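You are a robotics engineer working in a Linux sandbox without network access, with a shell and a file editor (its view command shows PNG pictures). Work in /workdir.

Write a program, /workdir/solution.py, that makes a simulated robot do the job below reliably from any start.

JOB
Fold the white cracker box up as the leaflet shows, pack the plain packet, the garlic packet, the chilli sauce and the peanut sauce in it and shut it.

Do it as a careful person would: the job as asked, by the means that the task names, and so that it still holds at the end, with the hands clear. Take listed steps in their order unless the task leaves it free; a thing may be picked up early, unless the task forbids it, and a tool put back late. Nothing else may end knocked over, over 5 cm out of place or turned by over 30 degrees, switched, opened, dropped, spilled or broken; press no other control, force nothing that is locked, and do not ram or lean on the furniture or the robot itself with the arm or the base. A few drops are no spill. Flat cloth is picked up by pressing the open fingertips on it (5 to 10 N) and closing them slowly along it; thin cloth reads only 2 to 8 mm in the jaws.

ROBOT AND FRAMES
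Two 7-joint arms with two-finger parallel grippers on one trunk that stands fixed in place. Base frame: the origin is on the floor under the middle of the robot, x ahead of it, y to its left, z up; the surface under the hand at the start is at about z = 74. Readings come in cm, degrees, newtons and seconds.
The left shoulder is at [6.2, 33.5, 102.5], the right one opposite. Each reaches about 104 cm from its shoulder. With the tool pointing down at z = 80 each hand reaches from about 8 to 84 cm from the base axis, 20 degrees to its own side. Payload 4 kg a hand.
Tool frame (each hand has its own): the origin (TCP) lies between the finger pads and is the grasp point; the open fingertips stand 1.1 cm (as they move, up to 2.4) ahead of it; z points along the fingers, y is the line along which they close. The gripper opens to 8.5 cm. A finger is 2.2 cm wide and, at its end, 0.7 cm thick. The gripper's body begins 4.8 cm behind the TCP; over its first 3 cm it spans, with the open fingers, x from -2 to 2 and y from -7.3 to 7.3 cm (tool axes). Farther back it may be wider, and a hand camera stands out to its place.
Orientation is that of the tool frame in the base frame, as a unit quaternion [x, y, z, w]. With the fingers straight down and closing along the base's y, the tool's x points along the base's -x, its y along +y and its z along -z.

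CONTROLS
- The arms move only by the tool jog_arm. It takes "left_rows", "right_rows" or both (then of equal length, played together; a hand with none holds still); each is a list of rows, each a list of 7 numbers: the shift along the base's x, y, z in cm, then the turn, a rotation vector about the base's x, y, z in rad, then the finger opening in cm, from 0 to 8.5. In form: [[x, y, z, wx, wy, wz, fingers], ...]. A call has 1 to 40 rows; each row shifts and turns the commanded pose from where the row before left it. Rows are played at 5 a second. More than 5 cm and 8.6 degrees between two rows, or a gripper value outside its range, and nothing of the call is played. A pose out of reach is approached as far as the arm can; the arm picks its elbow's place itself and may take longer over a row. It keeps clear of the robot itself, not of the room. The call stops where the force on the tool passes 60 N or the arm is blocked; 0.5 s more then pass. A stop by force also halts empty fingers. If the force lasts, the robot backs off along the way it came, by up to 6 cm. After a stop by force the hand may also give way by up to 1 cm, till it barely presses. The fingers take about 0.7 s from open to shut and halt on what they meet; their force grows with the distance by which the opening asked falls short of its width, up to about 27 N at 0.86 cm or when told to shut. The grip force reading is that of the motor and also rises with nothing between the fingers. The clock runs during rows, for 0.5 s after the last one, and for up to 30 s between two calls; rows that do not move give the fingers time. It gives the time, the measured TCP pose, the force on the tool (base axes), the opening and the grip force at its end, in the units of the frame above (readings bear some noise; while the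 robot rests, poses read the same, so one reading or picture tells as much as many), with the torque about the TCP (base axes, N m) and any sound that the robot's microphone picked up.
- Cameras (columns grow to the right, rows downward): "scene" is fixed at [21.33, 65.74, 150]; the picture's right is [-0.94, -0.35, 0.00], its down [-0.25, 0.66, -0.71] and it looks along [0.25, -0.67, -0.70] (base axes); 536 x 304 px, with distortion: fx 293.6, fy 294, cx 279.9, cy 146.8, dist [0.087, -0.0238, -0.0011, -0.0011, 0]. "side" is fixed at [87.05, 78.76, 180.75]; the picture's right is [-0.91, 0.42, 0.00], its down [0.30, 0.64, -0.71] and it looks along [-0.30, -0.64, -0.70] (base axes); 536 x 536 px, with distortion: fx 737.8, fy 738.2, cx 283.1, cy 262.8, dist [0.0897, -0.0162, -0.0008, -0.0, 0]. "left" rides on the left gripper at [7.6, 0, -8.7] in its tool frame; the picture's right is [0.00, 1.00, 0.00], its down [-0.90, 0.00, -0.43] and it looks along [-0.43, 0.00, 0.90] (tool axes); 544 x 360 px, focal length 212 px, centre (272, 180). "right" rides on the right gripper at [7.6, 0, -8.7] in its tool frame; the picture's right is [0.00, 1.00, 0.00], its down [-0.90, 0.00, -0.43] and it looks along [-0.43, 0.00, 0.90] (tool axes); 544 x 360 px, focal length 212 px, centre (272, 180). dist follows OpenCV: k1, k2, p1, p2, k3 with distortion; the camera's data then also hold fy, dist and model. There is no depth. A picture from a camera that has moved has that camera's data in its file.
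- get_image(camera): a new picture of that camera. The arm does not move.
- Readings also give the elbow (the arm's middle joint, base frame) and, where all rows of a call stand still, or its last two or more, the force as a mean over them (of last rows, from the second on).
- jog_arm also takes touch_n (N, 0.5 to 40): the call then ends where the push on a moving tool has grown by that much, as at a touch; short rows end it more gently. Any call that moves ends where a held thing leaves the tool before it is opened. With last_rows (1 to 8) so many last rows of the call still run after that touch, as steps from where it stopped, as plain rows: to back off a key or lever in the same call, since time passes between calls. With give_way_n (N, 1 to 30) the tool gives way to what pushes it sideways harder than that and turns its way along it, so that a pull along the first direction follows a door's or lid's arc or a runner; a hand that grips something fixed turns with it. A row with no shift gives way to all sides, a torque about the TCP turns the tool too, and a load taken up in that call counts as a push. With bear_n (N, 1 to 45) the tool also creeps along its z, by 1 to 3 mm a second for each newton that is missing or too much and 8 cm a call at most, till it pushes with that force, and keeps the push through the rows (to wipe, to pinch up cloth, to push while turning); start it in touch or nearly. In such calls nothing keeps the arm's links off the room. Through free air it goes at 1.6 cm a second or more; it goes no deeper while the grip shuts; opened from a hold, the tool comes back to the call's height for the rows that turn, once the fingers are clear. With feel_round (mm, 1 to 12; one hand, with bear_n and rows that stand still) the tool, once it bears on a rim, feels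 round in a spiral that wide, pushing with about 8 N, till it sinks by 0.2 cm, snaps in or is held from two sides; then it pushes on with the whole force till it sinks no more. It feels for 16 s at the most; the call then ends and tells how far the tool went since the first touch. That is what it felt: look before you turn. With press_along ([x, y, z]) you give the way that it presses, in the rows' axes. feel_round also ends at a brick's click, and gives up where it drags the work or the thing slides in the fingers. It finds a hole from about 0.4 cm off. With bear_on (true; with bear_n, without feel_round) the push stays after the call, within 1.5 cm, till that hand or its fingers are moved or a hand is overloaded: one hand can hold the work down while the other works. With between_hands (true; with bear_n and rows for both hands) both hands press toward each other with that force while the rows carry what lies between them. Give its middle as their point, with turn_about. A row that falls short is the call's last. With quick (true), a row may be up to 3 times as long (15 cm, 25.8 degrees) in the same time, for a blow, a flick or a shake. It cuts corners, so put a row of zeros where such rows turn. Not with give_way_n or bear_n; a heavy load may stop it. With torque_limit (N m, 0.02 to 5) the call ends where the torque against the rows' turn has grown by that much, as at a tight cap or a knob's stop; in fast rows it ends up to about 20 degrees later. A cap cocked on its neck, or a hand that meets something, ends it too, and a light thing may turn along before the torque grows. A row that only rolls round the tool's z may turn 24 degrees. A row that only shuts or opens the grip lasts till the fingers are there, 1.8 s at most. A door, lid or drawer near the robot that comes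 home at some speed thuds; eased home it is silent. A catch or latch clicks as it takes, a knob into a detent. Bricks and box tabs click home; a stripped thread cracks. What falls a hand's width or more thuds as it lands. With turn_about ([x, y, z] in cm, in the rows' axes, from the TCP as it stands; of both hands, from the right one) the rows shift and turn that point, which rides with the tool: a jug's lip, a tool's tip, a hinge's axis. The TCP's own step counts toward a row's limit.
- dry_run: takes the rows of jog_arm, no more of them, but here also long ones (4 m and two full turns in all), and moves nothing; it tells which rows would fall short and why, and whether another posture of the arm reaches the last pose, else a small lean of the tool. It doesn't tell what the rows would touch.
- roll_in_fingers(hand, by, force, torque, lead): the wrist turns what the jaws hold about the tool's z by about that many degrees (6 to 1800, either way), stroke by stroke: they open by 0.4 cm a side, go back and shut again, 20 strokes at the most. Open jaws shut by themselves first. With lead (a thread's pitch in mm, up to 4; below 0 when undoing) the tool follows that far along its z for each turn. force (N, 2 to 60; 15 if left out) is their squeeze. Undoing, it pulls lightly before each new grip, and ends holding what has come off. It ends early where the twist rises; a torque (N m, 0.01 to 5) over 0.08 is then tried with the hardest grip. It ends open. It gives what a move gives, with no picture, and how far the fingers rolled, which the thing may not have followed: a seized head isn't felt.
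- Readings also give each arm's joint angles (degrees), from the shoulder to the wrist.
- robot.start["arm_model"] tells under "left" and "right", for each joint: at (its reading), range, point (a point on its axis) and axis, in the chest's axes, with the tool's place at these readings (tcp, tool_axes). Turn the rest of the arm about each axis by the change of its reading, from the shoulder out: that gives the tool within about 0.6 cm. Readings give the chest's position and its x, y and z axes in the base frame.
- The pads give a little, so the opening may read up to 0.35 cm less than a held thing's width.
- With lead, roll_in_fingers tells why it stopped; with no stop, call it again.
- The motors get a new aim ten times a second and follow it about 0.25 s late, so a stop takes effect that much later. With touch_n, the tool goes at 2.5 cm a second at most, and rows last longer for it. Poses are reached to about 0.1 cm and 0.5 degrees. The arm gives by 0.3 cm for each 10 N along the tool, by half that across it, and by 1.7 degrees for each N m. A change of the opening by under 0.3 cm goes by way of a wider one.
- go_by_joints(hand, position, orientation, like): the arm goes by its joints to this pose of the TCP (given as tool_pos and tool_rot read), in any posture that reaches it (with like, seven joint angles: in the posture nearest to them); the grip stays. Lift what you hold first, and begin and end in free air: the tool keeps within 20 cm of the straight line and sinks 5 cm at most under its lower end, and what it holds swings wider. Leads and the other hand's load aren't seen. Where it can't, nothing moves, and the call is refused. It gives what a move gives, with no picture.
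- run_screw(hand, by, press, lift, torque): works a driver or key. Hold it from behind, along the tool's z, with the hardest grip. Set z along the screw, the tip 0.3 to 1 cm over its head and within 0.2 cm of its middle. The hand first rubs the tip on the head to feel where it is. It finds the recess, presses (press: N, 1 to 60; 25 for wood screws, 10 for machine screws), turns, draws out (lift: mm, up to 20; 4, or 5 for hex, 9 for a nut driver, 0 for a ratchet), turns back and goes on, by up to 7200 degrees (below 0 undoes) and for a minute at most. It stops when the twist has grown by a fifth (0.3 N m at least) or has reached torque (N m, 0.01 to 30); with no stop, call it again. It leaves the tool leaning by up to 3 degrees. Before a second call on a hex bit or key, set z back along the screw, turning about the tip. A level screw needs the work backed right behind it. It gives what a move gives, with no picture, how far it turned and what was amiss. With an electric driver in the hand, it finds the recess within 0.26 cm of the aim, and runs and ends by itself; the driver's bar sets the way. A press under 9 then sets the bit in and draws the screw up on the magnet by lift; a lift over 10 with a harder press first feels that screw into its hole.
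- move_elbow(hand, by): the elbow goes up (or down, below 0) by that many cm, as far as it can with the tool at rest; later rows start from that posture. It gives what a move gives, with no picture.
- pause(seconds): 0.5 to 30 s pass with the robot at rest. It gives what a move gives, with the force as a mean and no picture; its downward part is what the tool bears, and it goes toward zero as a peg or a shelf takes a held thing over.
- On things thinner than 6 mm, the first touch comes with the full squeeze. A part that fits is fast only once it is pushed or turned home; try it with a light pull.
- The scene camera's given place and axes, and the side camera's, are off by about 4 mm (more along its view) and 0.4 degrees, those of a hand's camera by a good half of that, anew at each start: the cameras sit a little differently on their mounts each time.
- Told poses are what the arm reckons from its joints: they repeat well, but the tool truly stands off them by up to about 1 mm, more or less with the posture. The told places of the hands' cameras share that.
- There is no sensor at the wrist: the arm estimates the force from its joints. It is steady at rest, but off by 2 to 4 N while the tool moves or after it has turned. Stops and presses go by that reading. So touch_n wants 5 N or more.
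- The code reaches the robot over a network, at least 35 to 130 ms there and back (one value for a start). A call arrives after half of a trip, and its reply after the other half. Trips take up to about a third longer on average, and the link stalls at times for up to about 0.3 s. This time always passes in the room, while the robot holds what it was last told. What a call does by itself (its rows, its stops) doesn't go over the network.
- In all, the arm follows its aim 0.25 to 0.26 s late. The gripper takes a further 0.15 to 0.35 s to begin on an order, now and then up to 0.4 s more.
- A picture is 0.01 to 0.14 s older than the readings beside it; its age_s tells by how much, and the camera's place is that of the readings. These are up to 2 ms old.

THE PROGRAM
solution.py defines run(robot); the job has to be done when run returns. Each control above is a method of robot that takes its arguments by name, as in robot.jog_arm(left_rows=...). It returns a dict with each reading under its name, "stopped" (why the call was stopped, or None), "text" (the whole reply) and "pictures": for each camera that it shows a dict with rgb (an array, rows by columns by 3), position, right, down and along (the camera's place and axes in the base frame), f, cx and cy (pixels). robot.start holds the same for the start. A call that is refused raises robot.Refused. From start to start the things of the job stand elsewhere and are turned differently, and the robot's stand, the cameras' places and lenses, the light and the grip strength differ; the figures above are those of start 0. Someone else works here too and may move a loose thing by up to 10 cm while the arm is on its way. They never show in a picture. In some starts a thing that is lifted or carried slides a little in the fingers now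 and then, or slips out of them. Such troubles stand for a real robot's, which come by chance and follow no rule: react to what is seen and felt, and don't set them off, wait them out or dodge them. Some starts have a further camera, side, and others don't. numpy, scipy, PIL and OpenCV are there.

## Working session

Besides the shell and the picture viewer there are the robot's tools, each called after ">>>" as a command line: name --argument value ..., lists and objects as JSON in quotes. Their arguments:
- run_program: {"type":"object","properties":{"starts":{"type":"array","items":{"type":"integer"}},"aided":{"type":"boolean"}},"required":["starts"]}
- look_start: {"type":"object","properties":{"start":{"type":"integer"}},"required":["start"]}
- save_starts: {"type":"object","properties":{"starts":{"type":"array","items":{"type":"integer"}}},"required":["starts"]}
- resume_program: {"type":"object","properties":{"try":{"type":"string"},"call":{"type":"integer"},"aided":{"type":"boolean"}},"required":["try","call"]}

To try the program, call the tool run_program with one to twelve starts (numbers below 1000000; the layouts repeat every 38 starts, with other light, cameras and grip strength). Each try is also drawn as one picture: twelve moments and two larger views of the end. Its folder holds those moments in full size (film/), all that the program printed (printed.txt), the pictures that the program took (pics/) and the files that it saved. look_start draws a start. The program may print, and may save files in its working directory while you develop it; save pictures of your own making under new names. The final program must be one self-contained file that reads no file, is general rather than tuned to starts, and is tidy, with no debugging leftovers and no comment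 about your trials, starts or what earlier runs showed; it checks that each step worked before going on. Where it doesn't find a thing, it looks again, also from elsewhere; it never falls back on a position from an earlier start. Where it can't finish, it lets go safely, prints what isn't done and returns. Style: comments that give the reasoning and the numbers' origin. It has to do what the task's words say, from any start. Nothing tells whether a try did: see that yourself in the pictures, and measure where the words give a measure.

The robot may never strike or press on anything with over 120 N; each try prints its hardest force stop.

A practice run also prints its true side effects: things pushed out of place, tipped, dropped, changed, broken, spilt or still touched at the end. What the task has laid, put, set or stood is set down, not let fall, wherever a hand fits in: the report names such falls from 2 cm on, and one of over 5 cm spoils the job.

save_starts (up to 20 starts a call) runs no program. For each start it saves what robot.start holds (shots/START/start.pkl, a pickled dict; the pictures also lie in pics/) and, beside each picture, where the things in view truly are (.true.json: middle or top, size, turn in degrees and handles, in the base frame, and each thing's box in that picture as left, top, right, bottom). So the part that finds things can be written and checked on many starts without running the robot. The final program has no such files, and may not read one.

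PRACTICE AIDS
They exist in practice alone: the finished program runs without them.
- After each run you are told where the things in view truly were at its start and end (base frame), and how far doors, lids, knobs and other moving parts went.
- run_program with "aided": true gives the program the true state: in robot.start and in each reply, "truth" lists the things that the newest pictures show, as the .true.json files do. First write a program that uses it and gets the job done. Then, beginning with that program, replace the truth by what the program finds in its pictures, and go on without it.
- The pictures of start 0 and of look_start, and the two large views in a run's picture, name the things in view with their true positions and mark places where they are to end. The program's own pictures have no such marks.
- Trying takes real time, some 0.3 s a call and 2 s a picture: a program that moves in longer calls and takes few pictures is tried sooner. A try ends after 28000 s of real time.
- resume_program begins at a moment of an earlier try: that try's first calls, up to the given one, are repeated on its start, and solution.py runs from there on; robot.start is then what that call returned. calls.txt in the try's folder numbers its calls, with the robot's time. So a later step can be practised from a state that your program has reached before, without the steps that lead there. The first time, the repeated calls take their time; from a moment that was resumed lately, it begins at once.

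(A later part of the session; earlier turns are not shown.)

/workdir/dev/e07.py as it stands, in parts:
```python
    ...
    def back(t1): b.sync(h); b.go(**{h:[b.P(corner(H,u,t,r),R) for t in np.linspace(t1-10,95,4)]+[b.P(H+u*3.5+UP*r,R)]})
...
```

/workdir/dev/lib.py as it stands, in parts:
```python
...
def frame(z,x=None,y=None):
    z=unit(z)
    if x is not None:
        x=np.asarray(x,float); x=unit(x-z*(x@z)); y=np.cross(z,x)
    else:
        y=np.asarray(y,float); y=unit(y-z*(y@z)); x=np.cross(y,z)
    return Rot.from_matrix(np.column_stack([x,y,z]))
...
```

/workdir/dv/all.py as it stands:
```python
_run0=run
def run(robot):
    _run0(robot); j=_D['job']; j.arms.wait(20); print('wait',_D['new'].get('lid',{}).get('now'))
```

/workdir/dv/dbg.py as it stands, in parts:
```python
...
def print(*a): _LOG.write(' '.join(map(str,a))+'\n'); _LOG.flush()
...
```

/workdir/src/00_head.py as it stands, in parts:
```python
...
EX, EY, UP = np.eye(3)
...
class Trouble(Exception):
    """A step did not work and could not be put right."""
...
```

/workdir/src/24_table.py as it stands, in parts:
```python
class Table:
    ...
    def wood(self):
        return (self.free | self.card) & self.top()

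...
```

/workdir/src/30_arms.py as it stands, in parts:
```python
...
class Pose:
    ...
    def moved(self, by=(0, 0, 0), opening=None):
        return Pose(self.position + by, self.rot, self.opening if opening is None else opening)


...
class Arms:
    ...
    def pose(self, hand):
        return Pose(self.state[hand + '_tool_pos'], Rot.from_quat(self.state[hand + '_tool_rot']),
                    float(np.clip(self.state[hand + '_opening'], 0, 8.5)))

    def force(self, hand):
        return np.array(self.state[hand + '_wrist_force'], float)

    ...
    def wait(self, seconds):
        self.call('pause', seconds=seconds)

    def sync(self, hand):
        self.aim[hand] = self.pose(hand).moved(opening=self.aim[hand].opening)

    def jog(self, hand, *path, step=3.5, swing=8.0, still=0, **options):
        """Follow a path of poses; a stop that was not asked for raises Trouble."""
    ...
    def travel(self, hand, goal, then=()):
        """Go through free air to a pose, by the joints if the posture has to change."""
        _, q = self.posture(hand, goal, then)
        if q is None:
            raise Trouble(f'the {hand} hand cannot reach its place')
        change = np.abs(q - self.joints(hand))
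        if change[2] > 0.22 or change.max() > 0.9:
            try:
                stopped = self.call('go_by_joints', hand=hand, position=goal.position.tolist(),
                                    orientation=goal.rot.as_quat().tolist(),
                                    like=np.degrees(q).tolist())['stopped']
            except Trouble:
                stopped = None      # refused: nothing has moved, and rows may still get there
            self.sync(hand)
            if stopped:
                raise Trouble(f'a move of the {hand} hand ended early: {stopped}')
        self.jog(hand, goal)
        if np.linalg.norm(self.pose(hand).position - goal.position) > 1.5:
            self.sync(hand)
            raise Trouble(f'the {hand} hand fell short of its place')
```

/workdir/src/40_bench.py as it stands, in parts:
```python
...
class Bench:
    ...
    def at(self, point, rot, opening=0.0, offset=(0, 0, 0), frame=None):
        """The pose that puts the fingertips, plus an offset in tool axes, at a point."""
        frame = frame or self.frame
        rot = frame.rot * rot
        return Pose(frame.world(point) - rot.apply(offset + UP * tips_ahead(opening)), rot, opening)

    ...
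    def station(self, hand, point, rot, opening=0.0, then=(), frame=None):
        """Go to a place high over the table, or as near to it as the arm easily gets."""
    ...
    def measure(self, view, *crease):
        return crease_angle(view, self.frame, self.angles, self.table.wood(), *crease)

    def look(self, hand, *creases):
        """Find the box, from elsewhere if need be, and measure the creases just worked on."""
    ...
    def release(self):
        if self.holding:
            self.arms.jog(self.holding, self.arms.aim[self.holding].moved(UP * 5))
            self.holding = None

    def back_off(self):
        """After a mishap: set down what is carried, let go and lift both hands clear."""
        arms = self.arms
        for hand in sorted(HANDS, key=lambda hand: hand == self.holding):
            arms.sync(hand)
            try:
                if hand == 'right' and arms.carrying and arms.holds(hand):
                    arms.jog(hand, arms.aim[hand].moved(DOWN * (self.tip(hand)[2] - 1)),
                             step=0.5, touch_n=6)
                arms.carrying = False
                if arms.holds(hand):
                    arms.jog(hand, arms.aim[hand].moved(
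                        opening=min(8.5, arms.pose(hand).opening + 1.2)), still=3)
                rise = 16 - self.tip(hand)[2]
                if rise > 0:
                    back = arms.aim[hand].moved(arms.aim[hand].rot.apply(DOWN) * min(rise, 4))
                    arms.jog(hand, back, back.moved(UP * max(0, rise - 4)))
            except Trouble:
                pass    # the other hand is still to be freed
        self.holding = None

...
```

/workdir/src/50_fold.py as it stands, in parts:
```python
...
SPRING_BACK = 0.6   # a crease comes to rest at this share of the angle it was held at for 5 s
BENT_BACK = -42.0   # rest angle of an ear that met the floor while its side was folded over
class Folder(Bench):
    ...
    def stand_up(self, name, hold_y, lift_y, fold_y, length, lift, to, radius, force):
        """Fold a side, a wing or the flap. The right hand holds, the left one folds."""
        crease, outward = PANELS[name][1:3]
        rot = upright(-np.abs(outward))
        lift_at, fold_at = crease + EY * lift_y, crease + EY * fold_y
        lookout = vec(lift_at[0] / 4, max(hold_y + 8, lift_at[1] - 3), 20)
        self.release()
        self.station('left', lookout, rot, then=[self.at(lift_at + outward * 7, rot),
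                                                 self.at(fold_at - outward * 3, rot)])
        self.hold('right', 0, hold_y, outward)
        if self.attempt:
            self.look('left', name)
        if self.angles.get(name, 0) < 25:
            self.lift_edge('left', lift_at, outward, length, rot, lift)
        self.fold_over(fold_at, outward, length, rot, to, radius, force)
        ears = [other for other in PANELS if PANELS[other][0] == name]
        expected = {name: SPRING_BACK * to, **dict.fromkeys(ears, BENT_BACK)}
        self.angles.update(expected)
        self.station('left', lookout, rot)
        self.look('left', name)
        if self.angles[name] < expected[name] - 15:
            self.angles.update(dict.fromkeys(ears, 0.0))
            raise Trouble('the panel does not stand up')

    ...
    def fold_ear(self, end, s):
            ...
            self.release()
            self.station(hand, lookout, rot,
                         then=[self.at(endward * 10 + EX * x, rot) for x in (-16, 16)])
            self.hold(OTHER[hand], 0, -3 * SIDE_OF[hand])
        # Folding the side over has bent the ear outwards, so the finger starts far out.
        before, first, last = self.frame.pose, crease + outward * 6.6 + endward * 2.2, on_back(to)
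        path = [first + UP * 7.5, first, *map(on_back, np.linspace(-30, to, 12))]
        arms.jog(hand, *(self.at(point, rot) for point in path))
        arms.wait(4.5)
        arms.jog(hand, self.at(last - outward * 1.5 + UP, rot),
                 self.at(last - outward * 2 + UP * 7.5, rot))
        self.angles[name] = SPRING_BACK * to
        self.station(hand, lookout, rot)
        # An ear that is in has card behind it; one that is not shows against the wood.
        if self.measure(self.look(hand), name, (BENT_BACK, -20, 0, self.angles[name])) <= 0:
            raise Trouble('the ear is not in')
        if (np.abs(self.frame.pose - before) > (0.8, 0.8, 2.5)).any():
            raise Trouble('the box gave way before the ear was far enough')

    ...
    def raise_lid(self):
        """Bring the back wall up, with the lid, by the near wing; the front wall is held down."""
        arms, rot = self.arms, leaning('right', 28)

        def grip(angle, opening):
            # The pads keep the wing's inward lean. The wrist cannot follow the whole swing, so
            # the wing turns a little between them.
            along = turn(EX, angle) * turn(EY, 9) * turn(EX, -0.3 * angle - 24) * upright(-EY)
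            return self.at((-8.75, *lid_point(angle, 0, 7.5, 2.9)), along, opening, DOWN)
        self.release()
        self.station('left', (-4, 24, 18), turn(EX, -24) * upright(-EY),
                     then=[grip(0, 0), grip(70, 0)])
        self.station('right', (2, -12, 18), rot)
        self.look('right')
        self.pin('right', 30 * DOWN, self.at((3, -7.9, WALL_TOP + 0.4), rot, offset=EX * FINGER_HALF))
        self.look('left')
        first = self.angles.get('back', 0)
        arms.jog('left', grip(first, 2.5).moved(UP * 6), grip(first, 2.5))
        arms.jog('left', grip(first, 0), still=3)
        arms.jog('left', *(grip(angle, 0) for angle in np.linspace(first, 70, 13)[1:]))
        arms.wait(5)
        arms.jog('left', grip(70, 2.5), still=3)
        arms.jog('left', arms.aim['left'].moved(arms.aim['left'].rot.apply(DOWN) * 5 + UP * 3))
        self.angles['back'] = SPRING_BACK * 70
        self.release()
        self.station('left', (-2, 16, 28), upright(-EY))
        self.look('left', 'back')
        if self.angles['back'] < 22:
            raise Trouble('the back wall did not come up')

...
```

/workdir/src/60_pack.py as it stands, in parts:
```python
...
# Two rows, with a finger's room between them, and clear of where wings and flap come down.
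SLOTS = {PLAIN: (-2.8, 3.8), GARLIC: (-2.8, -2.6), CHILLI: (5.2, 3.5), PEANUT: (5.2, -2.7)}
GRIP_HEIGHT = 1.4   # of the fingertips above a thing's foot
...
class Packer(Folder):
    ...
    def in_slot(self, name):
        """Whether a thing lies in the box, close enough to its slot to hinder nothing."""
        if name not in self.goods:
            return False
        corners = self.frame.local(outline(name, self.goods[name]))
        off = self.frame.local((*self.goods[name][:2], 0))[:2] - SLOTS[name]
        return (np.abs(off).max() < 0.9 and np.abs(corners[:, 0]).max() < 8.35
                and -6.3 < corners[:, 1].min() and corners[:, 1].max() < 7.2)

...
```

```bash
cd /workdir && export OMP_NUM_THREADS=1 OPENBLAS_NUM_THREADS=1 && cat > tools/rep.py <<'E'
def rep(f,*pairs):
    p='/workdir/'+f; s=open(p).read()
    for a,b in zip(pairs[::2],pairs[1::2]):
        assert s.count(a)==1,(f,s.count(a),a[:60]); s=s.replace(a,b)
    open(p,'w').write(s)
E
python3 - <<'E'
import sys; sys.path.insert(0,'tools')
from rep import rep
rep('src/40_bench.py',"""            arms.sync(hand)
            try:
                if hand == 'right' and arms.carrying""","""            try:
                if hand == self.holding:
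                    self.release()
                arms.sync(hand)
                if hand == 'right' and arms.carrying""",
"""                    arms.jog(hand, back, back.moved(UP * max(0, rise - 4)))
""","""                    arms.jog(hand, back, back.moved(UP * max(0, rise - 4)))
                arms.sync(hand)
""")
rep('src/30_arms.py',"""        self.jog(hand, goal)
        if np.linalg.norm(self.pose(hand).position - goal.position) > 1.5:
            self.sync(hand)
            raise Trouble(f'the {hand} hand fell short of its place')""","""        for _ in range(2):
            self.jog(hand, goal)
            if np.linalg.norm(self.pose(hand).position - goal.position) < 1:
                return
            self.sync(hand)
        raise Trouble(f'the {hand} hand fell short of its place')""")
rep('src/50_fold.py',"if self.angles[name] < expected[name] - 15:","if self.angles[name] < 0.72 * expected[name]:",
"""        arms.wait(4.5)
        arms.jog(hand, self.at(last - outward * 1.5 + UP, rot),
                 self.at(last - outward * 2 + UP * 7.5, rot))
        self.angles[name] = SPRING_BACK * to
        self.station(hand, lookout, rot)
        # An ear that is in has card behind it; one that is not shows against the wood.
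        if self.measure(self.look(hand), name, (BENT_BACK, -20, 0, self.angles[name])) <= 0:
            raise Trouble('the ear is not in')
""","""        arms.wait(4.5)
        held = arms.force(hand)
        arms.jog(hand, self.at(last - outward * 1.5 + UP, rot),
                 self.at(last - outward * 2 + UP * 7.5, rot), still=3)
        print('EAR', self.frame.rot.inv().apply(held), self.frame.rot.inv().apply(held - arms.force(hand)))
        self.angles[name] = SPRING_BACK * to
        self.station(hand, lookout, rot)
        self.look(hand)
""",
"self.angles['back'] = SPRING_BACK * 70\n","self.angles['back'] = 24     # the lid's weight keeps the wall from standing higher\n",
"if self.angles['back'] < 22:","if self.angles['back'] < 15:")
rep('src/60_pack.py',"""        return (np.abs(off).max() < 0.9 and np.abs(corners[:, 0]).max() < 8.35
                and -6.3 < corners[:, 1].min() and corners[:, 1].max() < 7.2)""",
"""        return (np.abs(off).max() < 1.3 and np.abs(corners[:, 0]).max() < 8.6
                and corners[:, 1].min() > -6.4)""","PLAIN: (-2.8, 3.8)","PLAIN: (-2.7, 4.1)","GARLIC: (-2.8, -2.6)","GARLIC: (-2.7, -2.6)")
E
./build all.py; python3 tools/kmock.py 2 3 4 5 6 7 8 9 10 11 13 14 2>&1 | cut -c1-200
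```

```text
2 t572 c263 apart2.7@34 wall8@235 lim12@86l[17,54,0,58,0,69,163] miss0@315 end-49.5@0 | 59,6,-6 -> 50,4,0 ; 50,4,0 -> 51,-7,0 
3 t557 c264 apart2.7@34 wall3@257 lim0@12r[74,20,74,97,-20,78,-175] miss0@316 end-49.5@0 | 61,2,-3 -> 52,3,-12 ; 52,3,-12 -> 55,-6,4 
4 t567 c263 apart2.7@33 wall6.1@127 lim10@99r[32,30,-1,135,2,15,-31] miss0@315 end-54.5@0 | 49,-4,9 -> 46,-6,4 ; 46,-6,4 -> 42,-14,-4 
5 t567 c263 apart2.7@33 wall4@127 lim14@85l[21,54,-11,57,9,69,161] miss0@315 end-49.5@0 | 49,0,-6 -> 45,-1,-12 ; 45,-1,-12 -> 43,-11,-12 
6 t562 c264 apart2.7@33 wall3.7@285 lim8@98r[33,29,-1,137,2,14,-24] miss0@316 end-49.5@0 | 47,-3,21 -> 43,-4,12 ; 43,-4,12 -> 41,-15,0 
7 t558 c263 apart2.7@33 wall3.7@127 lim6@98r[41,29,-5,139,11,13,-60] miss0@315 end-49.5@0 | 45,-4,0 -> 42,-5,-4 ; 42,-5,-4 -> 43,-12,4 
8 t558 c265 apart2.7@34 wall5.8@128 lim0@12r[74,21,75,97,-21,78,-175] miss0@317 end-49.5@0 | 48,5,18 -> 43,1,8 ; 43,1,8 -> 44,-9,4 
9 t557 c264 apart2.7@34 wall4.3@128 lim0@12r[74,21,75,97,-21,78,-175] miss0@316 end-54.5@0 | 47,-5,-6 -> 45,-5,-8 ; 45,-5,-8 -> 47,-8,4 
10 t569 c262 apart2.7@33 wall4.3@251 lim13@226l[61,51,21,51,-7,104,30] miss0@314 end-54.5@0 | 54,-14,-12 -> 46,0,4 ; 46,0,4 -> 48,-11,8 
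11 t548 c261 apart1.9@49 wall4.2@255 lim0@11r[74,20,74,97,-20,78,-175] miss0@313 end-49.5@0 | 51,-1,-12 -> 46,-1,4 ; 46,-1,4 -> 51,-3,0 
13 t540 c256 apart2.7@33 wall4.9@127 lim0@11r[74,21,75,97,-21,78,-175] miss0@306 end-54.5@0 | 52,-7,-9 -> 47,-7,0 ; 47,-7,0 -> 48,-8,0 
14 t558 c265 apart2.7@34 wall3.9@240 lim0@12r[74,20,74,97,-20,78,-175] miss0.1@278 end-49.5@0 | 60,-6,3 -> 50,4,4 ; 50,4,4 -> 56,-6,12 
```

>>> run_program --starts '[2,3,4,5,6,7,8,9,10,11,13,14]' --aided true

```text
start 2: the program ran to its end; ended at 729 s after 387 calls; force stops 0; side effects: none; picture: runs/052_start2/film.png
truly, at the start (base frame, cm): white cracker box middle [60.0, 6.4, 74.1], turned -5.0 degrees; plain packet middle [48.3, -40.2, 75.7], turned 86.0 degrees; white cracker box inside top [60.0, 6.6, 74.3], turned -5.0 degrees; garlic packet middle [56.8, -38.3, 75.7], turned 85.0 degrees; chilli sauce middle [79.4, -35.5, 75.7], turned -144.0 degrees; peanut sauce middle [58.5, -21.0, 75.7], turned -54.0 degrees; white cracker box left side middle [47.9, 7.5, 74.1], turned to 0.0 degrees (shut 90.0, open 0.0); white cracker box left front ear middle [47.0, -3.2, 74.1], turned to -0.0 degrees (shut 90.0, open 0.0); white cracker box left back ear middle [49.0, 18.0, 74.1], turned to 0.0 degrees (shut 90.0, open 0.0); white cracker box front wall middle [59.0, -4.1, 74.1], turned to -0.0 degrees (shut 90.0, open 0.0); white cracker box wall top middle [58.7, -6.9, 74.1], turned to -0.0 degrees (shut 90.0, open 0.0); white cracker box inner wall middle [58.5, -9.5, 74.1], turned to 0.0 degrees (shut 90.0, open 0.0); white cracker box back wall middle [61.0, 16.9, 74.1], turned to -0.0 degrees (shut 90.0, open 0.0); white cracker box left lid wing middle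 [50.9, 28.3, 74.1], turned to 0.0 degrees (shut 90.0, open 0.0); slotted post middle [48.5, 39.2, 82.0], turned -90.0 degrees; white cracker box lid middle [61.9, 26.9, 74.1], turned to 0.0 degrees (shut 90.0, open 0.0)
truly, at the end (base frame, cm): white cracker box middle [50.0, 5.9, 74.1], turned -18.0 degrees; plain packet middle [48.3, -40.2, 75.7], turned 86.0 degrees; white cracker box inside top [50.0, 6.0, 74.3], turned -18.0 degrees; garlic packet middle [56.8, -38.3, 75.7], turned 85.0 degrees; chilli sauce middle [79.4, -35.5, 75.7], turned -144.0 degrees; peanut sauce middle [58.5, -21.0, 75.7], turned -54.0 degrees; white cracker box right front ear middle [53.9, -4.0, 76.6], turned to 82.4 degrees (shut 90.0, open 0.0); white cracker box left back ear middle [45.8, 15.5, 76.6], turned to 89.5 degrees (shut 90.0, open 0.0); white cracker box right back ear middle [59.1, 11.3, 76.6], turned to 85.6 degrees (shut 90.0, open 0.0); white cracker box back wall middle [53.3, 15.9, 74.2], turned to 0.0 degrees (shut 90.0, open 0.0); white cracker box right side middle [59.2, 2.8, 76.6], turned to 89.7 degrees (shut 90.0, open 0.0); white cracker box wall top middle [45.9, -6.5, 76.0], turned to -0.4 degrees (shut 90.0, open 0.0); white cracker box front wall middle [46.7, -4.0, 75.0], turned to 20.9 degrees (shut 90.0, open 0.0); white cracker box left side middle [40.8, 8.9, 76.6], turned to 89.7 degrees (shut 90.0, open 0.0); white cracker box inner wall middle [45.1, -9.0, 76.2], turned to -17.6 degrees (shut 90.0, open 0.0); white cracker box left front ear middle [41.0, 0.2, 76.6], turned to 82.6 degrees (shut 90.0, open 0.0)
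truly, parts that move: white cracker box left side turns from 90 (shut) to 0 (open) degrees: 0 at the start, 0 to 161.3 on the way, 89.7 at the end; white cracker box left front ear turns from 90 (shut) to 0 (open) degrees: -0 at the start, -78.9 to 144.1 on the way, 82.6 at the end; white cracker box left back ear turns from 90 (shut) to 0 (open) degrees: 0 at the start, -78.9 to 155.3 on the way, 89.5 at the end; white cracker box front wall turns from 90 (shut) to 0 (open) degrees: -0 at the start, -0 to 41.4 on the way, 20.9 at the end; white cracker box wall top turns from 90 (shut) to 0 (open) degrees: -0 at the start, -18.3 to 11.1 on the way, -0.4 at the end; white cracker box inner wall turns from 90 (shut) to 0 (open) degrees: 0 at the start, -48 to 9.8 on the way, -17.6 at the end; white cracker box back wall turns from 90 (shut) to 0 (open) degrees: -0 at the start, -0.4 to 0.4 on the way, 0 at the end; white cracker box left lid wing turns from 90 (shut) to 0 (open) degrees: 0 at the start, 0 to 0.1 on the way, 0.1 at the end

start 3: the program ran to its end; ended at 719 s after 390 calls; force stops 0; side effects: none; picture: runs/052_start3/film.png
truly, at the start (base frame, cm): white cracker box middle [60.6, 1.9, 74.1], turned -4.0 degrees; plain packet middle [50.4, -22.1, 75.7], turned 61.0 degrees; white cracker box inside top [60.6, 2.1, 74.3], turned -4.0 degrees; garlic packet middle [60.7, -43.3, 75.7], turned -169.0 degrees; chilli sauce middle [68.8, -35.0, 75.7], turned 34.0 degrees; peanut sauce middle [49.9, -38.1, 75.7], turned -108.0 degrees; white cracker box left side middle [48.5, 2.7, 74.1], turned to 0.0 degrees (shut 90.0, open 0.0); white cracker box left front ear middle [47.9, -8.1, 74.1], turned to -0.0 degrees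 (shut 90.0, open 0.0); white cracker box left back ear middle [49.2, 13.2, 74.1], turned to 0.0 degrees (shut 90.0, open 0.0); white cracker box inner wall middle [59.6, -14.1, 74.1], turned to 0.0 degrees (shut 90.0, open 0.0); white cracker box left lid wing middle [50.9, 23.5, 74.1], turned to 0.0 degrees (shut 90.0, open 0.0); white cracker box wall top middle [59.7, -11.4, 74.1], turned to -0.0 degrees (shut 90.0, open 0.0); white cracker box front wall middle [59.9, -8.6, 74.1], turned to -0.0 degrees (shut 90.0, open 0.0); white cracker box back wall middle [61.2, 12.5, 74.1], turned to -0.0 degrees (shut 90.0, open 0.0); white cracker box lid middle [61.9, 22.5, 74.1], turned to 0.0 degrees (shut 90.0, open 0.0); slotted post middle [48.5, 39.2, 82.0], turned -90.0 degrees
truly, at the end (base frame, cm): white cracker box middle [50.3, 3.5, 74.2], turned -13.0 degrees; plain packet middle [50.4, -22.1, 75.7], turned 61.0 degrees; white cracker box inside top [50.3, 3.7, 74.3], turned -13.0 degrees; garlic packet middle [60.7, -43.3, 75.7], turned -169.0 degrees; chilli sauce middle [68.8, -35.0, 75.7], turned 34.0 degrees; peanut sauce middle [49.9, -38.1, 75.7], turned -108.0 degrees; white cracker box right front ear middle [54.9, -6.2, 76.6], turned to 79.5 degrees (shut 90.0, open 0.0); white cracker box left back ear middle [45.3, 12.6, 76.5], turned to 92.5 degrees (shut 90.0, open 0.0); white cracker box inner wall middle [47.2, -9.2, 77.9], turned to 65.8 degrees (shut 90.0, open 0.0); white cracker box right back ear middle [58.9, 9.7, 76.5], turned to 85.2 degrees (shut 90.0, open 0.0); white cracker box right side middle [59.7, 1.3, 76.6], turned to 90.0 degrees (shut 90.0, open 0.0); white cracker box back wall middle [52.7, 13.8, 74.2], turned to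 -0.0 degrees (shut 90.0, open 0.0); white cracker box left side middle [40.9, 5.7, 76.6], turned to 90.7 degrees (shut 90.0, open 0.0); white cracker box wall top middle [47.2, -9.3, 75.4], turned to 19.4 degrees (shut 90.0, open 0.0); white cracker box front wall middle [47.8, -6.7, 74.7], turned to 12.7 degrees (shut 90.0, open 0.0); white cracker box left front ear middle [41.8, -2.9, 76.5], turned to 82.6 degrees (shut 90.0, open 0.0)
truly, parts that move: white cracker box left side turns from 90 (shut) to 0 (open) degrees: 0 at the start, 0 to 161.1 on the way, 90.7 at the end; white cracker box left front ear turns from 90 (shut) to 0 (open) degrees: -0 at the start, -78.8 to 142.7 on the way, 82.6 at the end; white cracker box left back ear turns from 90 (shut) to 0 (open) degrees: 0 at the start, -78.9 to 159.8 on the way, 92.5 at the end; white cracker box inner wall turns from 90 (shut) to 0 (open) degrees: 0 at the start, -1.6 to 128.5 on the way, 65.8 at the end; white cracker box left lid wing turns from 90 (shut) to 0 (open) degrees: 0 at the start, 0 to 0.1 on the way, 0.1 at the end; white cracker box wall top turns from 90 (shut) to 0 (open) degrees: -0 at the start, -0 to 47.3 on the way, 19.4 at the end; white cracker box front wall turns from 90 (shut) to 0 (open) degrees: -0 at the start, -0.1 to 90.9 on the way, 12.7 at the end; white cracker box back wall turns from 90 (shut) to 0 (open) degrees: -0 at the start, -0.5 to 0.5 on the way, -0 at the end

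start 4: the program ran to its end; ended at 838 s after 422 calls; force stops 0; side effects: none; picture: runs/052_start4/film.png
truly, at the start (base frame, cm): white cracker box middle [49.1, -3.8, 74.1], turned 10.0 degrees; plain packet middle [36.9, -46.8, 75.7], turned -80.0 degrees; white cracker box inside top [49.1, -3.7, 74.3], turned 10.0 degrees; garlic packet middle [40.2, -33.3, 75.7], turned 155.0 degrees; chilli sauce middle [48.5, -43.6, 75.7], turned 94.0 degrees; peanut sauce middle [63.6, -44.4, 75.7], turned -20.0 degrees; white cracker box left side middle [37.2, -5.9, 74.1], turned to 0.0 degrees (shut 90.0, open 0.0); white cracker box left back ear middle [35.5, 4.5, 74.1], turned to 0.0 degrees (shut 90.0, open 0.0); white cracker box left front ear middle [39.1, -16.5, 74.1], turned to -0.0 degrees (shut 90.0, open 0.0); white cracker box back wall middle [47.3, 6.6, 74.1], turned to -0.0 degrees (shut 90.0, open 0.0); white cracker box front wall middle [50.9, -14.3, 74.1], turned to -0.0 degrees (shut 90.0, open 0.0); white cracker box left lid wing middle [34.7, 14.9, 74.1], turned to 0.0 degrees (shut 90.0, open 0.0); white cracker box wall top middle [51.4, -17.0, 74.1], turned to -0.0 degrees (shut 90.0, open 0.0); white cracker box lid middle [45.6, 16.5, 74.1], turned to 0.0 degrees (shut 90.0, open 0.0); white cracker box inner wall middle [51.9, -19.6, 74.1], turned to 0.0 degrees (shut 90.0, open 0.0); white cracker box right side middle [61.0, -1.8, 74.1], turned to 0.0 degrees (shut 90.0, open 0.0)
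truly, at the end (base frame, cm): white cracker box middle [41.2, -14.4, 74.1], turned -3.0 degrees; plain packet middle [38.7, -10.0, 76.0], turned 178.0 degrees; white cracker box inside top [41.2, -14.3, 74.3], turned -3.0 degrees; garlic packet middle [38.6, -16.7, 76.0], turned 177.0 degrees; chilli sauce middle [46.8, -10.6, 76.0], turned 166.0 degrees; peanut sauce middle [46.5, -17.2, 76.0], turned 38.0 degrees; white cracker box wall top middle [40.8, -22.3, 78.9], turned to 94.4 degrees (shut 90.0, open 0.0); white cracker box lid flap middle [40.8, -21.4, 77.1], turned to 87.3 degrees (shut 90.0, open 0.0); white cracker box front wall middle [40.7, -22.6, 76.6], turned to 89.4 degrees (shut 90.0, open 0.0); white cracker box inner wall middle [40.8, -21.9, 76.5], turned to 84.8 degrees (shut 90.0, open 0.0); white cracker box lid middle [41.2, -13.7, 79.0], turned to 92.3 degrees (shut 90.0, open 0.0); white cracker box left front ear middle [34.1, -21.9, 76.5], turned to 89.6 degrees (shut 90.0, open 0.0); white cracker box right front ear middle [47.5, -22.6, 76.5], turned to 89.6 degrees (shut 90.0, open 0.0); white cracker box left lid wing middle [32.3, -13.5, 77.2], turned to 99.8 degrees (shut 90.0, open 0.0); white cracker box back wall middle [41.7, -6.2, 76.6], turned to 87.4 degrees (shut 90.0, open 0.0); white cracker box right lid wing middle [50.1, -14.5, 77.2], turned to 100.7 degrees (shut 90.0, open 0.0)
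truly, parts that move: white cracker box left side turns from 90 (shut) to 0 (open) degrees: 0 at the start, 0 to 161.2 on the way, 90.5 at the end; white cracker box left back ear turns from 90 (shut) to 0 (open) degrees: 0 at the start, -78.9 to 152.1 on the way, 89.4 at the end; white cracker box left front ear turns from 90 (shut) to 0 (open) degrees: -0 at the start, -78.9 to 144.6 on the way, 89.6 at the end; white cracker box back wall turns from 90 (shut) to 0 (open) degrees: -0 at the start, -0.2 to 90.5 on the way, 87.4 at the end; white cracker box front wall turns from 90 (shut) to 0 (open) degrees: -0 at the start, -0 to 90.9 on the way, 89.4 at the end; white cracker box left lid wing turns from 90 (shut) to 0 (open) degrees: 0 at the start, 0 to 172 on the way, 99.8 at the end; white cracker box wall top turns from 90 (shut) to 0 (open) degrees: -0 at the start, -0 to 98.3 on the way, 94.4 at the end; white cracker box lid turns from 90 (shut) to 0 (open) degrees: 0 at the start, -8.9 to 92.3 on the way, 92.3 at the end

start 5: the program ran to its end; ended at 742 s after 364 calls; force stops 0; side effects: none; picture: runs/052_start5/film.png
truly, at the start (base frame, cm): white cracker box middle [48.6, -0.3, 74.1], turned -6.0 degrees; plain packet middle [35.4, -33.3, 75.7], turned 63.0 degrees; white cracker box inside top [48.6, -0.2, 74.3], turned -6.0 degrees; garlic packet middle [62.0, -24.1, 75.7], turned -120.0 degrees; chilli sauce middle [56.5, -37.6, 75.7], turned -179.0 degrees; peanut sauce middle [45.4, -38.3, 75.7], turned -91.0 degrees; white cracker box left side middle [36.6, 0.9, 74.1], turned to 0.0 degrees (shut 90.0, open 0.0); white cracker box left front ear middle [35.5, -9.8, 74.1], turned to -0.0 degrees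 (shut 90.0, open 0.0); white cracker box front wall middle [47.5, -10.9, 74.1], turned to -0.0 degrees (shut 90.0, open 0.0); white cracker box inner wall middle [47.0, -16.3, 74.1], turned to 0.0 degrees (shut 90.0, open 0.0); white cracker box wall top middle [47.2, -13.6, 74.1], turned to -0.0 degrees (shut 90.0, open 0.0); white cracker box left back ear middle [37.6, 11.3, 74.1], turned to 0.0 degrees (shut 90.0, open 0.0); white cracker box back wall middle [49.6, 10.2, 74.1], turned to -0.0 degrees (shut 90.0, open 0.0); white cracker box right side middle [60.6, -1.5, 74.1], turned to 0.0 degrees (shut 90.0, open 0.0); white cracker box right front ear middle [59.5, -12.2, 74.1], turned to -0.0 degrees (shut 90.0, open 0.0); white cracker box left lid wing middle [39.6, 21.6, 74.1], turned to 0.0 degrees (shut 90.0, open 0.0)
truly, at the end (base frame, cm): white cracker box middle [42.6, -10.1, 74.1], turned 0.0 degrees; plain packet middle [39.7, -5.9, 76.0], turned -1.0 degrees; white cracker box inside top [42.6, -10.0, 74.3], turned 0.0 degrees; garlic packet middle [39.6, -12.8, 76.0], turned 179.0 degrees; chilli sauce middle [47.5, -6.4, 76.0], turned 135.0 degrees; peanut sauce middle [47.3, -12.9, 76.0], turned -152.0 degrees; white cracker box wall top middle [42.5, -18.0, 78.9], turned to 93.1 degrees (shut 90.0, open 0.0); white cracker box lid flap middle [42.5, -17.2, 76.9], turned to 86.7 degrees (shut 90.0, open 0.0); white cracker box front wall middle [42.5, -18.3, 76.6], turned to 89.4 degrees (shut 90.0, open 0.0); white cracker box inner wall middle [42.5, -17.6, 76.6], turned to 86.1 degrees (shut 90.0, open 0.0); white cracker box lid middle [42.6, -9.4, 78.9], turned to 92.9 degrees (shut 90.0, open 0.0); white cracker box left front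 ear middle [35.8, -17.9, 76.5], turned to 89.6 degrees (shut 90.0, open 0.0); white cracker box right front ear middle [49.2, -18.0, 76.5], turned to 89.6 degrees (shut 90.0, open 0.0); white cracker box back wall middle [42.6, -1.9, 76.6], turned to 87.5 degrees (shut 90.0, open 0.0); white cracker box left back ear middle [35.7, -2.2, 76.5], turned to 89.6 degrees (shut 90.0, open 0.0); white cracker box left lid wing middle [33.6, -9.7, 77.1], turned to 99.1 degrees (shut 90.0, open 0.0)
truly, parts that move: white cracker box left side turns from 90 (shut) to 0 (open) degrees: 0 at the start, 0 to 161.2 on the way, 90.5 at the end; white cracker box left front ear turns from 90 (shut) to 0 (open) degrees: -0 at the start, -78.9 to 145.4 on the way, 89.6 at the end; white cracker box front wall turns from 90 (shut) to 0 (open) degrees: -0 at the start, -0 to 91 on the way, 89.4 at the end; white cracker box inner wall turns from 90 (shut) to 0 (open) degrees: 0 at the start, -0.5 to 108.7 on the way, 86.1 at the end; white cracker box wall top turns from 90 (shut) to 0 (open) degrees: -0 at the start, -0 to 98.4 on the way, 93.1 at the end; white cracker box left back ear turns from 90 (shut) to 0 (open) degrees: 0 at the start, -78.9 to 156.4 on the way, 89.6 at the end; white cracker box back wall turns from 90 (shut) to 0 (open) degrees: -0 at the start, -0.3 to 90.5 on the way, 87.5 at the end; white cracker box right side turns from 90 (shut) to 0 (open) degrees: 0 at the start, 0 to 161.4 on the way, 90.5 at the end

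start 6: the program ran to its end; ended at 630 s after 338 calls; force stops 2, the hardest at 60 N; side effects: none; picture: runs/052_start6/film.png
truly, at the start (base frame, cm): white cracker box middle [47.1, -2.7, 74.1], turned 21.0 degrees; plain packet middle [64.5, -30.2, 75.7], turned 1.0 degrees; white cracker box inside top [47.0, -2.5, 74.3], turned 21.0 degrees; garlic packet middle [49.6, -32.1, 75.7], turned 92.0 degrees; chilli sauce middle [60.5, -38.4, 75.7], turned 25.0 degrees; peanut sauce middle [42.9, -42.7, 75.7], turned -42.0 degrees; white cracker box left back ear middle [32.1, 2.8, 74.1], turned to 0.0 degrees (shut 90.0, open 0.0); white cracker box left side middle [35.8, -7.0, 74.1], turned to 0.0 degrees (shut 90.0, open 0.0); white cracker box back wall middle [43.3, 7.2, 74.1], turned to -0.0 degrees (shut 90.0, open 0.0); white cracker box left lid wing middle [29.2, 12.9, 74.1], turned to 0.0 degrees (shut 90.0, open 0.0); white cracker box lid middle [39.6, 16.6, 74.1], turned to -0.0 degrees (shut 90.0, open 0.0); white cracker box left front ear middle [39.7, -17.0, 74.1], turned to -0.0 degrees (shut 90.0, open 0.0); white cracker box front wall middle [50.9, -12.5, 74.1], turned to -0.0 degrees (shut 90.0, open 0.0); white cracker box inner wall middle [52.9, -17.6, 74.1], turned to -0.0 degrees (shut 90.0, open 0.0); white cracker box right back ear middle [54.5, 11.5, 74.1], turned to 0.0 degrees (shut 90.0, open 0.0); white cracker box wall top middle [51.9, -15.1, 74.1], turned to -0.0 degrees (shut 90.0, open 0.0)
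truly, at the end (base frame, cm): white cracker box middle [43.2, -3.4, 74.1], turned 13.0 degrees; plain packet middle [64.5, -30.2, 75.7], turned 1.0 degrees; white cracker box inside top [43.2, -3.2, 74.3], turned 13.0 degrees; garlic packet middle [49.6, -32.1, 75.7], turned 92.0 degrees; chilli sauce middle [60.5, -38.4, 75.7], turned 25.0 degrees; peanut sauce middle [42.9, -42.7, 75.7], turned -42.0 degrees; white cracker box right front ear middle [51.6, -9.8, 76.5], turned to 84.1 degrees (shut 90.0, open 0.0); white cracker box inner wall middle [46.1, -16.2, 77.9], turned to 64.1 degrees (shut 90.0, open 0.0); white cracker box right back ear middle [48.2, 5.9, 76.5], turned to 86.4 degrees (shut 90.0, open 0.0); white cracker box left back ear middle [34.7, 2.7, 76.6], turned to 89.3 degrees (shut 90.0, open 0.0); white cracker box back wall middle [40.9, 6.9, 74.2], turned to 0.1 degrees (shut 90.0, open 0.0); white cracker box right side middle [52.6, -1.3, 76.6], turned to 91.0 degrees (shut 90.0, open 0.0); white cracker box wall top middle [46.1, -16.2, 75.4], turned to 19.6 degrees (shut 90.0, open 0.0); white cracker box front wall middle [45.5, -13.6, 74.7], turned to 12.7 degrees (shut 90.0, open 0.0); white cracker box left side middle [33.8, -5.5, 76.6], turned to 89.4 degrees (shut 90.0, open 0.0); white cracker box left front ear middle [38.4, -13.2, 76.6], turned to 77.1 degrees (shut 90.0, open 0.0)
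truly, parts that move: white cracker box left back ear turns from 90 (shut) to 0 (open) degrees: 0 at the start, -78.9 to 153.7 on the way, 89.3 at the end; white cracker box left side turns from 90 (shut) to 0 (open) degrees: 0 at the start, 0 to 161.3 on the way, 89.4 at the end; white cracker box back wall turns from 90 (shut) to 0 (open) degrees: -0 at the start, -0.2 to 2 on the way, 0.1 at the end; white cracker box left lid wing turns from 90 (shut) to 0 (open) degrees: 0 at the start, 0 to 0 on the way, 0 at the end; white cracker box lid turns from 90 (shut) to 0 (open) degrees: -0 at the start, -0.4 to 0.1 on the way, -0.1 at the end; white cracker box left front ear turns from 90 (shut) to 0 (open) degrees: -0 at the start, -78.8 to 140.9 on the way, 77.1 at the end; white cracker box front wall turns from 90 (shut) to 0 (open) degrees: -0 at the start, -0.3 to 90.7 on the way, 12.7 at the end; white cracker box inner wall turns from 90 (shut) to 0 (open) degrees: -0 at the start, -1.6 to 125.5 on the way, 64.1 at the end

start 7: the program ran to its end; ended at 860 s after 449 calls; force stops 2, the hardest at 60 N; side effects: none; picture: runs/052_start7/film.png
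truly, at the start (base frame, cm): white cracker box middle [45.6, -4.6, 74.1], turned 0.0 degrees; plain packet middle [35.3, -30.5, 75.7], turned -83.0 degrees; white cracker box inside top [45.6, -4.4, 74.3], turned 0.0 degrees; garlic packet middle [67.6, -37.6, 75.7], turned 12.0 degrees; chilli sauce middle [47.7, -29.3, 75.7], turned 129.0 degrees; peanut sauce middle [51.8, -37.8, 75.7], turned -55.0 degrees; white cracker box left side middle [33.6, -4.7, 74.1], turned to 0.0 degrees (shut 90.0, open 0.0); white cracker box left back ear middle [33.5, 5.8, 74.1], turned to 0.0 degrees (shut 90.0, open 0.0); white cracker box back wall middle [45.6, 6.0, 74.1], turned to -0.0 degrees (shut 90.0, open 0.0); white cracker box left front ear middle [33.7, -15.4, 74.1], turned to -0.0 degrees (shut 90.0, open 0.0); white cracker box front wall middle [45.7, -15.2, 74.1], turned to -0.0 degrees (shut 90.0, open 0.0); white cracker box inner wall middle [45.8, -20.6, 74.1], turned to 0.0 degrees (shut 90.0, open 0.0); white cracker box left lid wing middle [34.4, 16.3, 74.1], turned to 0.0 degrees (shut 90.0, open 0.0); white cracker box wall top middle [45.8, -17.9, 74.1], turned to -0.0 degrees (shut 90.0, open 0.0); white cracker box lid middle [45.5, 16.0, 74.1], turned to 0.0 degrees (shut 90.0, open 0.0); white cracker box right side middle [57.7, -4.5, 74.1], turned to 0.0 degrees (shut 90.0, open 0.0)
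truly, at the end (base frame, cm): white cracker box middle [39.4, -13.0, 74.1], turned 0.0 degrees; plain packet middle [36.7, -8.7, 76.0], turned -1.0 degrees; white cracker box inside top [39.4, -12.8, 74.3], turned 0.0 degrees; garlic packet middle [36.5, -15.5, 76.0], turned -1.0 degrees; chilli sauce middle [44.6, -9.0, 76.0], turned 130.0 degrees; peanut sauce middle [44.3, -15.6, 76.0], turned -116.0 degrees; leaflet middle [84.1, 1.7, 87.3], turned -83.0 degrees; white cracker box right side middle [49.1, -13.1, 76.6], turned to 90.4 degrees (shut 90.0, open 0.0); white cracker box right lid wing middle [48.4, 6.2, 80.7], turned to 100.9 degrees (shut 90.0, open 0.0); white cracker box right front ear middle [46.1, -20.9, 76.5], turned to 89.6 degrees (shut 90.0, open 0.0); blue pane middle [63.3, 46.5, 81.4], turned -90.0 degrees; white cracker box lid flap middle [39.6, 13.3, 83.6], turned to 82.7 degrees (shut 90.0, open 0.0); blue pane middle [58.8, 46.5, 81.4], turned -90.0 degrees; white cracker box right back ear middle [46.4, -5.0, 76.5], turned to 84.4 degrees (shut 90.0, open 0.0); clear pane middle [54.3, 46.5, 81.4], turned -90.0 degrees; white cracker box wall top middle [39.4, -20.9, 78.9], turned to 94.7 degrees (shut 90.0, open 0.0)
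truly, parts that move: white cracker box left side turns from 90 (shut) to 0 (open) degrees: 0 at the start, 0 to 161.3 on the way, 90.5 at the end; white cracker box left back ear turns from 90 (shut) to 0 (open) degrees: 0 at the start, -78.9 to 156.9 on the way, 86.4 at the end; white cracker box back wall turns from 90 (shut) to 0 (open) degrees: -0 at the start, -0.5 to 23.4 on the way, 23.4 at the end; white cracker box left front ear turns from 90 (shut) to 0 (open) degrees: -0 at the start, -78.8 to 145.9 on the way, 89.6 at the end; white cracker box front wall turns from 90 (shut) to 0 (open) degrees: -0 at the start, -0 to 90.8 on the way, 89.4 at the end; white cracker box inner wall turns from 90 (shut) to 0 (open) degrees: 0 at the start, -0.4 to 109.3 on the way, 84.4 at the end; white cracker box left lid wing turns from 90 (shut) to 0 (open) degrees: 0 at the start, 0 to 172 on the way, 98.7 at the end; white cracker box wall top turns from 90 (shut) to 0 (open) degrees: -0 at the start, -0 to 98.3 on the way, 94.7 at the end

start 8: the program ran to its end; ended at 769 s after 388 calls; force stops 0; side effects: none; picture: runs/052_start8/film.png
truly, at the start (base frame, cm): white cracker box middle [48.7, 4.9, 74.1], turned 19.0 degrees; plain packet middle [38.8, -25.1, 75.7], turned 59.0 degrees; white cracker box inside top [48.6, 5.1, 74.3], turned 19.0 degrees; garlic packet middle [50.2, -33.0, 75.7], turned -99.0 degrees; chilli sauce middle [70.3, -39.3, 75.7], turned -45.0 degrees; peanut sauce middle [61.5, -32.4, 75.7], turned -170.0 degrees; white cracker box back wall middle [45.3, 14.9, 74.1], turned to -0.0 degrees (shut 90.0, open 0.0); white cracker box left side middle [37.2, 1.0, 74.1], turned to 0.0 degrees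 (shut 90.0, open 0.0); white cracker box left back ear middle [33.9, 11.0, 74.1], turned to 0.0 degrees (shut 90.0, open 0.0); white cracker box front wall middle [52.1, -5.1, 74.1], turned to -0.0 degrees (shut 90.0, open 0.0); white cracker box right side middle [60.1, 8.8, 74.1], turned to 0.0 degrees (shut 90.0, open 0.0); white cracker box right back ear middle [56.7, 18.7, 74.1], turned to 0.0 degrees (shut 90.0, open 0.0); white cracker box wall top middle [52.9, -7.7, 74.1], turned to -0.0 degrees (shut 90.0, open 0.0); white cracker box lid middle [42.0, 24.4, 74.1], turned to 0.0 degrees (shut 90.0, open 0.0); white cracker box left front ear middle [40.7, -9.2, 74.1], turned to -0.0 degrees (shut 90.0, open 0.0); white cracker box left lid wing middle [31.5, 21.2, 74.1], turned to 0.0 degrees (shut 90.0, open 0.0)
truly, at the end (base frame, cm): white cracker box middle [42.7, -8.9, 74.1], turned 0.0 degrees; plain packet middle [40.1, -4.6, 76.0], turned 0.0 degrees; white cracker box inside top [42.7, -8.7, 74.3], turned 0.0 degrees; garlic packet middle [40.1, -11.6, 76.0], turned 180.0 degrees; chilli sauce middle [47.8, -5.1, 76.0], turned -104.0 degrees; peanut sauce middle [47.8, -11.8, 76.0], turned -170.0 degrees; leaflet middle [84.8, 6.0, 87.3], turned -94.0 degrees; white cracker box right lid wing middle [51.5, 10.6, 80.4], turned to 100.9 degrees (shut 90.0, open 0.0); white cracker box right side middle [52.3, -8.9, 76.6], turned to 90.5 degrees (shut 90.0, open 0.0); blue pane middle [63.3, 46.5, 81.4], turned -90.0 degrees; white cracker box right front ear middle [49.4, -16.7, 76.5], turned to 89.6 degrees (shut 90.0, open 0.0); white cracker box lid flap middle [42.6, 17.6, 83.1], turned to 84.4 degrees (shut 90.0, open 0.0); blue pane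 middle [58.8, 46.5, 81.4], turned -90.0 degrees; clear pane middle [54.3, 46.5, 81.4], turned -90.0 degrees; blue pane middle [49.7, 46.5, 81.4], turned -90.0 degrees; white cracker box right back ear middle [49.6, -0.9, 76.5], turned to 87.0 degrees (shut 90.0, open 0.0)
truly, parts that move: white cracker box back wall turns from 90 (shut) to 0 (open) degrees: -0 at the start, -0.3 to 22.1 on the way, 22.1 at the end; white cracker box left side turns from 90 (shut) to 0 (open) degrees: 0 at the start, 0 to 161.1 on the way, 90.5 at the end; white cracker box left back ear turns from 90 (shut) to 0 (open) degrees: 0 at the start, -78.8 to 157.2 on the way, 91.1 at the end; white cracker box front wall turns from 90 (shut) to 0 (open) degrees: -0 at the start, -0 to 91.4 on the way, 89.4 at the end; white cracker box right side turns from 90 (shut) to 0 (open) degrees: 0 at the start, 0 to 161.2 on the way, 90.5 at the end; white cracker box right back ear turns from 90 (shut) to 0 (open) degrees: 0 at the start, -78.8 to 149.8 on the way, 87 at the end; white cracker box wall top turns from 90 (shut) to 0 (open) degrees: -0 at the start, -0 to 98.3 on the way, 92.1 at the end; white cracker box lid turns from 90 (shut) to 0 (open) degrees: 0 at the start, -1.8 to 0.3 on the way, -1.8 at the end

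start 9: the program ran to its end; ended at 706 s after 366 calls; force stops 0; side effects: none; picture: runs/052_start9/film.png
truly, at the start (base frame, cm): white cracker box middle [47.7, -4.5, 74.1], turned -5.0 degrees; plain packet middle [44.3, -34.2, 75.7], turned 94.0 degrees; white cracker box inside top [47.7, -4.3, 74.3], turned -5.0 degrees; garlic packet middle [60.1, -45.1, 75.7], turned 98.0 degrees; chilli sauce middle [55.9, -33.4, 75.7], turned -143.0 degrees; peanut sauce middle [69.4, -22.8, 75.7], turned -67.0 degrees; white cracker box left back ear middle [36.6, 7.1, 74.1], turned to 0.0 degrees (shut 90.0, open 0.0); white cracker box left side middle [35.7, -3.4, 74.1], turned to 0.0 degrees (shut 90.0, open 0.0); white cracker box back wall middle [48.6, 6.1, 74.1], turned to -0.0 degrees (shut 90.0, open 0.0); white cracker box left lid wing middle [38.5, 17.3, 74.1], turned to 0.0 degrees (shut 90.0, open 0.0); white cracker box lid middle [49.5, 16.1, 74.1], turned to 0.0 degrees (shut 90.0, open 0.0); white cracker box left front ear middle [34.7, -14.1, 74.1], turned to -0.0 degrees (shut 90.0, open 0.0); white cracker box front wall middle [46.8, -15.0, 74.1], turned to -0.0 degrees (shut 90.0, open 0.0); white cracker box wall top middle [46.5, -17.7, 74.1], turned to -0.0 degrees (shut 90.0, open 0.0); white cracker box right back ear middle [60.6, 5.0, 74.1], turned to 0.0 degrees (shut 90.0, open 0.0); white cracker box right side middle [59.7, -5.5, 74.1], turned to 0.0 degrees (shut 90.0, open 0.0)
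truly, at the end (base frame, cm): white cracker box middle [43.8, -1.3, 74.1], turned -8.0 degrees; plain packet middle [44.3, -34.2, 75.7], turned 94.0 degrees; white cracker box inside top [43.9, -1.2, 74.3], turned -8.0 degrees; garlic packet middle [60.1, -45.1, 75.7], turned 98.0 degrees; chilli sauce middle [55.9, -33.4, 75.7], turned -143.0 degrees; peanut sauce middle [69.4, -22.8, 75.7], turned -67.0 degrees; white cracker box right front ear middle [49.4, -10.2, 76.5], turned to 84.6 degrees (shut 90.0, open 0.0); white cracker box left back ear middle [38.0, 7.5, 76.6], turned to 86.8 degrees (shut 90.0, open 0.0); white cracker box inner wall middle [42.1, -14.5, 78.2], turned to 30.5 degrees (shut 90.0, open 0.0); white cracker box right back ear middle [51.7, 5.6, 76.5], turned to 87.2 degrees (shut 90.0, open 0.0); white cracker box back wall middle [45.2, 9.1, 74.2], turned to 0.1 degrees (shut 90.0, open 0.0); white cracker box right side middle [53.4, -2.6, 76.6], turned to 91.1 degrees (shut 90.0, open 0.0); white cracker box wall top middle [42.1, -14.3, 75.5], turned to 45.0 degrees (shut 90.0, open 0.0); white cracker box front wall middle [42.5, -11.8, 74.7], turned to 12.8 degrees (shut 90.0, open 0.0); white cracker box left side middle [34.2, -0.1, 76.6], turned to 88.9 degrees (shut 90.0, open 0.0); white cracker box left front ear middle [36.0, -8.6, 76.6], turned to 81.1 degrees (shut 90.0, open 0.0)
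truly, parts that move: white cracker box left back ear turns from 90 (shut) to 0 (open) degrees: 0 at the start, -78.8 to 151.8 on the way, 86.8 at the end; white cracker box left side turns from 90 (shut) to 0 (open) degrees: 0 at the start, 0 to 161.2 on the way, 88.9 at the end; white cracker box back wall turns from 90 (shut) to 0 (open) degrees: -0 at the start, -0.1 to 6 on the way, 0.1 at the end; white cracker box left lid wing turns from 90 (shut) to 0 (open) degrees: 0 at the start, 0 to 0.1 on the way, 0 at the end; white cracker box lid turns from 90 (shut) to 0 (open) degrees: 0 at the start, -0.3 to 0.1 on the way, -0.2 at the end; white cracker box left front ear turns from 90 (shut) to 0 (open) degrees: -0 at the start, -78.9 to 142.7 on the way, 81.1 at the end; white cracker box front wall turns from 90 (shut) to 0 (open) degrees: -0 at the start, -0.2 to 92.1 on the way, 12.8 at the end; white cracker box wall top turns from 90 (shut) to 0 (open) degrees: -0 at the start, -0 to 82.6 on the way, 45 at the end

start 10: the program ran to its end; ended at 664 s after 347 calls; force stops 1, the hardest at 60 N; side effects: none; picture: runs/052_start10/film.png
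truly, at the start (base frame, cm): white cracker box middle [53.8, -13.9, 74.1], turned -11.0 degrees; plain packet middle [43.6, -42.8, 75.7], turned -178.0 degrees; white cracker box inside top [53.9, -13.7, 74.3], turned -11.0 degrees; garlic packet middle [59.1, -40.3, 75.7], turned 104.0 degrees; chilli sauce middle [76.9, -31.5, 75.7], turned -126.0 degrees; peanut sauce middle [68.8, -44.2, 75.7], turned 78.0 degrees; white cracker box left back ear middle [44.1, -1.2, 74.1], turned to 0.0 degrees (shut 90.0, open 0.0); white cracker box left side middle [42.0, -11.5, 74.1], turned to 0.0 degrees (shut 90.0, open 0.0); white cracker box left lid wing middle [47.1, 8.8, 74.1], turned to 0.0 degrees (shut 90.0, open 0.0); white cracker box back wall middle [55.9, -3.5, 74.1], turned to -0.0 degrees (shut 90.0, open 0.0); white cracker box left front ear middle [39.9, -22.1, 74.1], turned to -0.0 degrees (shut 90.0, open 0.0); white cracker box lid middle [57.9, 6.3, 74.1], turned to 0.0 degrees (shut 90.0, open 0.0); white cracker box front wall middle [51.8, -24.3, 74.1], turned to -0.0 degrees (shut 90.0, open 0.0); white cracker box lid flap middle [59.8, 15.8, 74.1], turned to 0.0 degrees (shut 90.0, open 0.0); white cracker box wall top middle [51.2, -26.9, 74.1], turned to -0.0 degrees (shut 90.0, open 0.0); slotted post middle [43.5, 34.2, 82.0], turned -90.0 degrees
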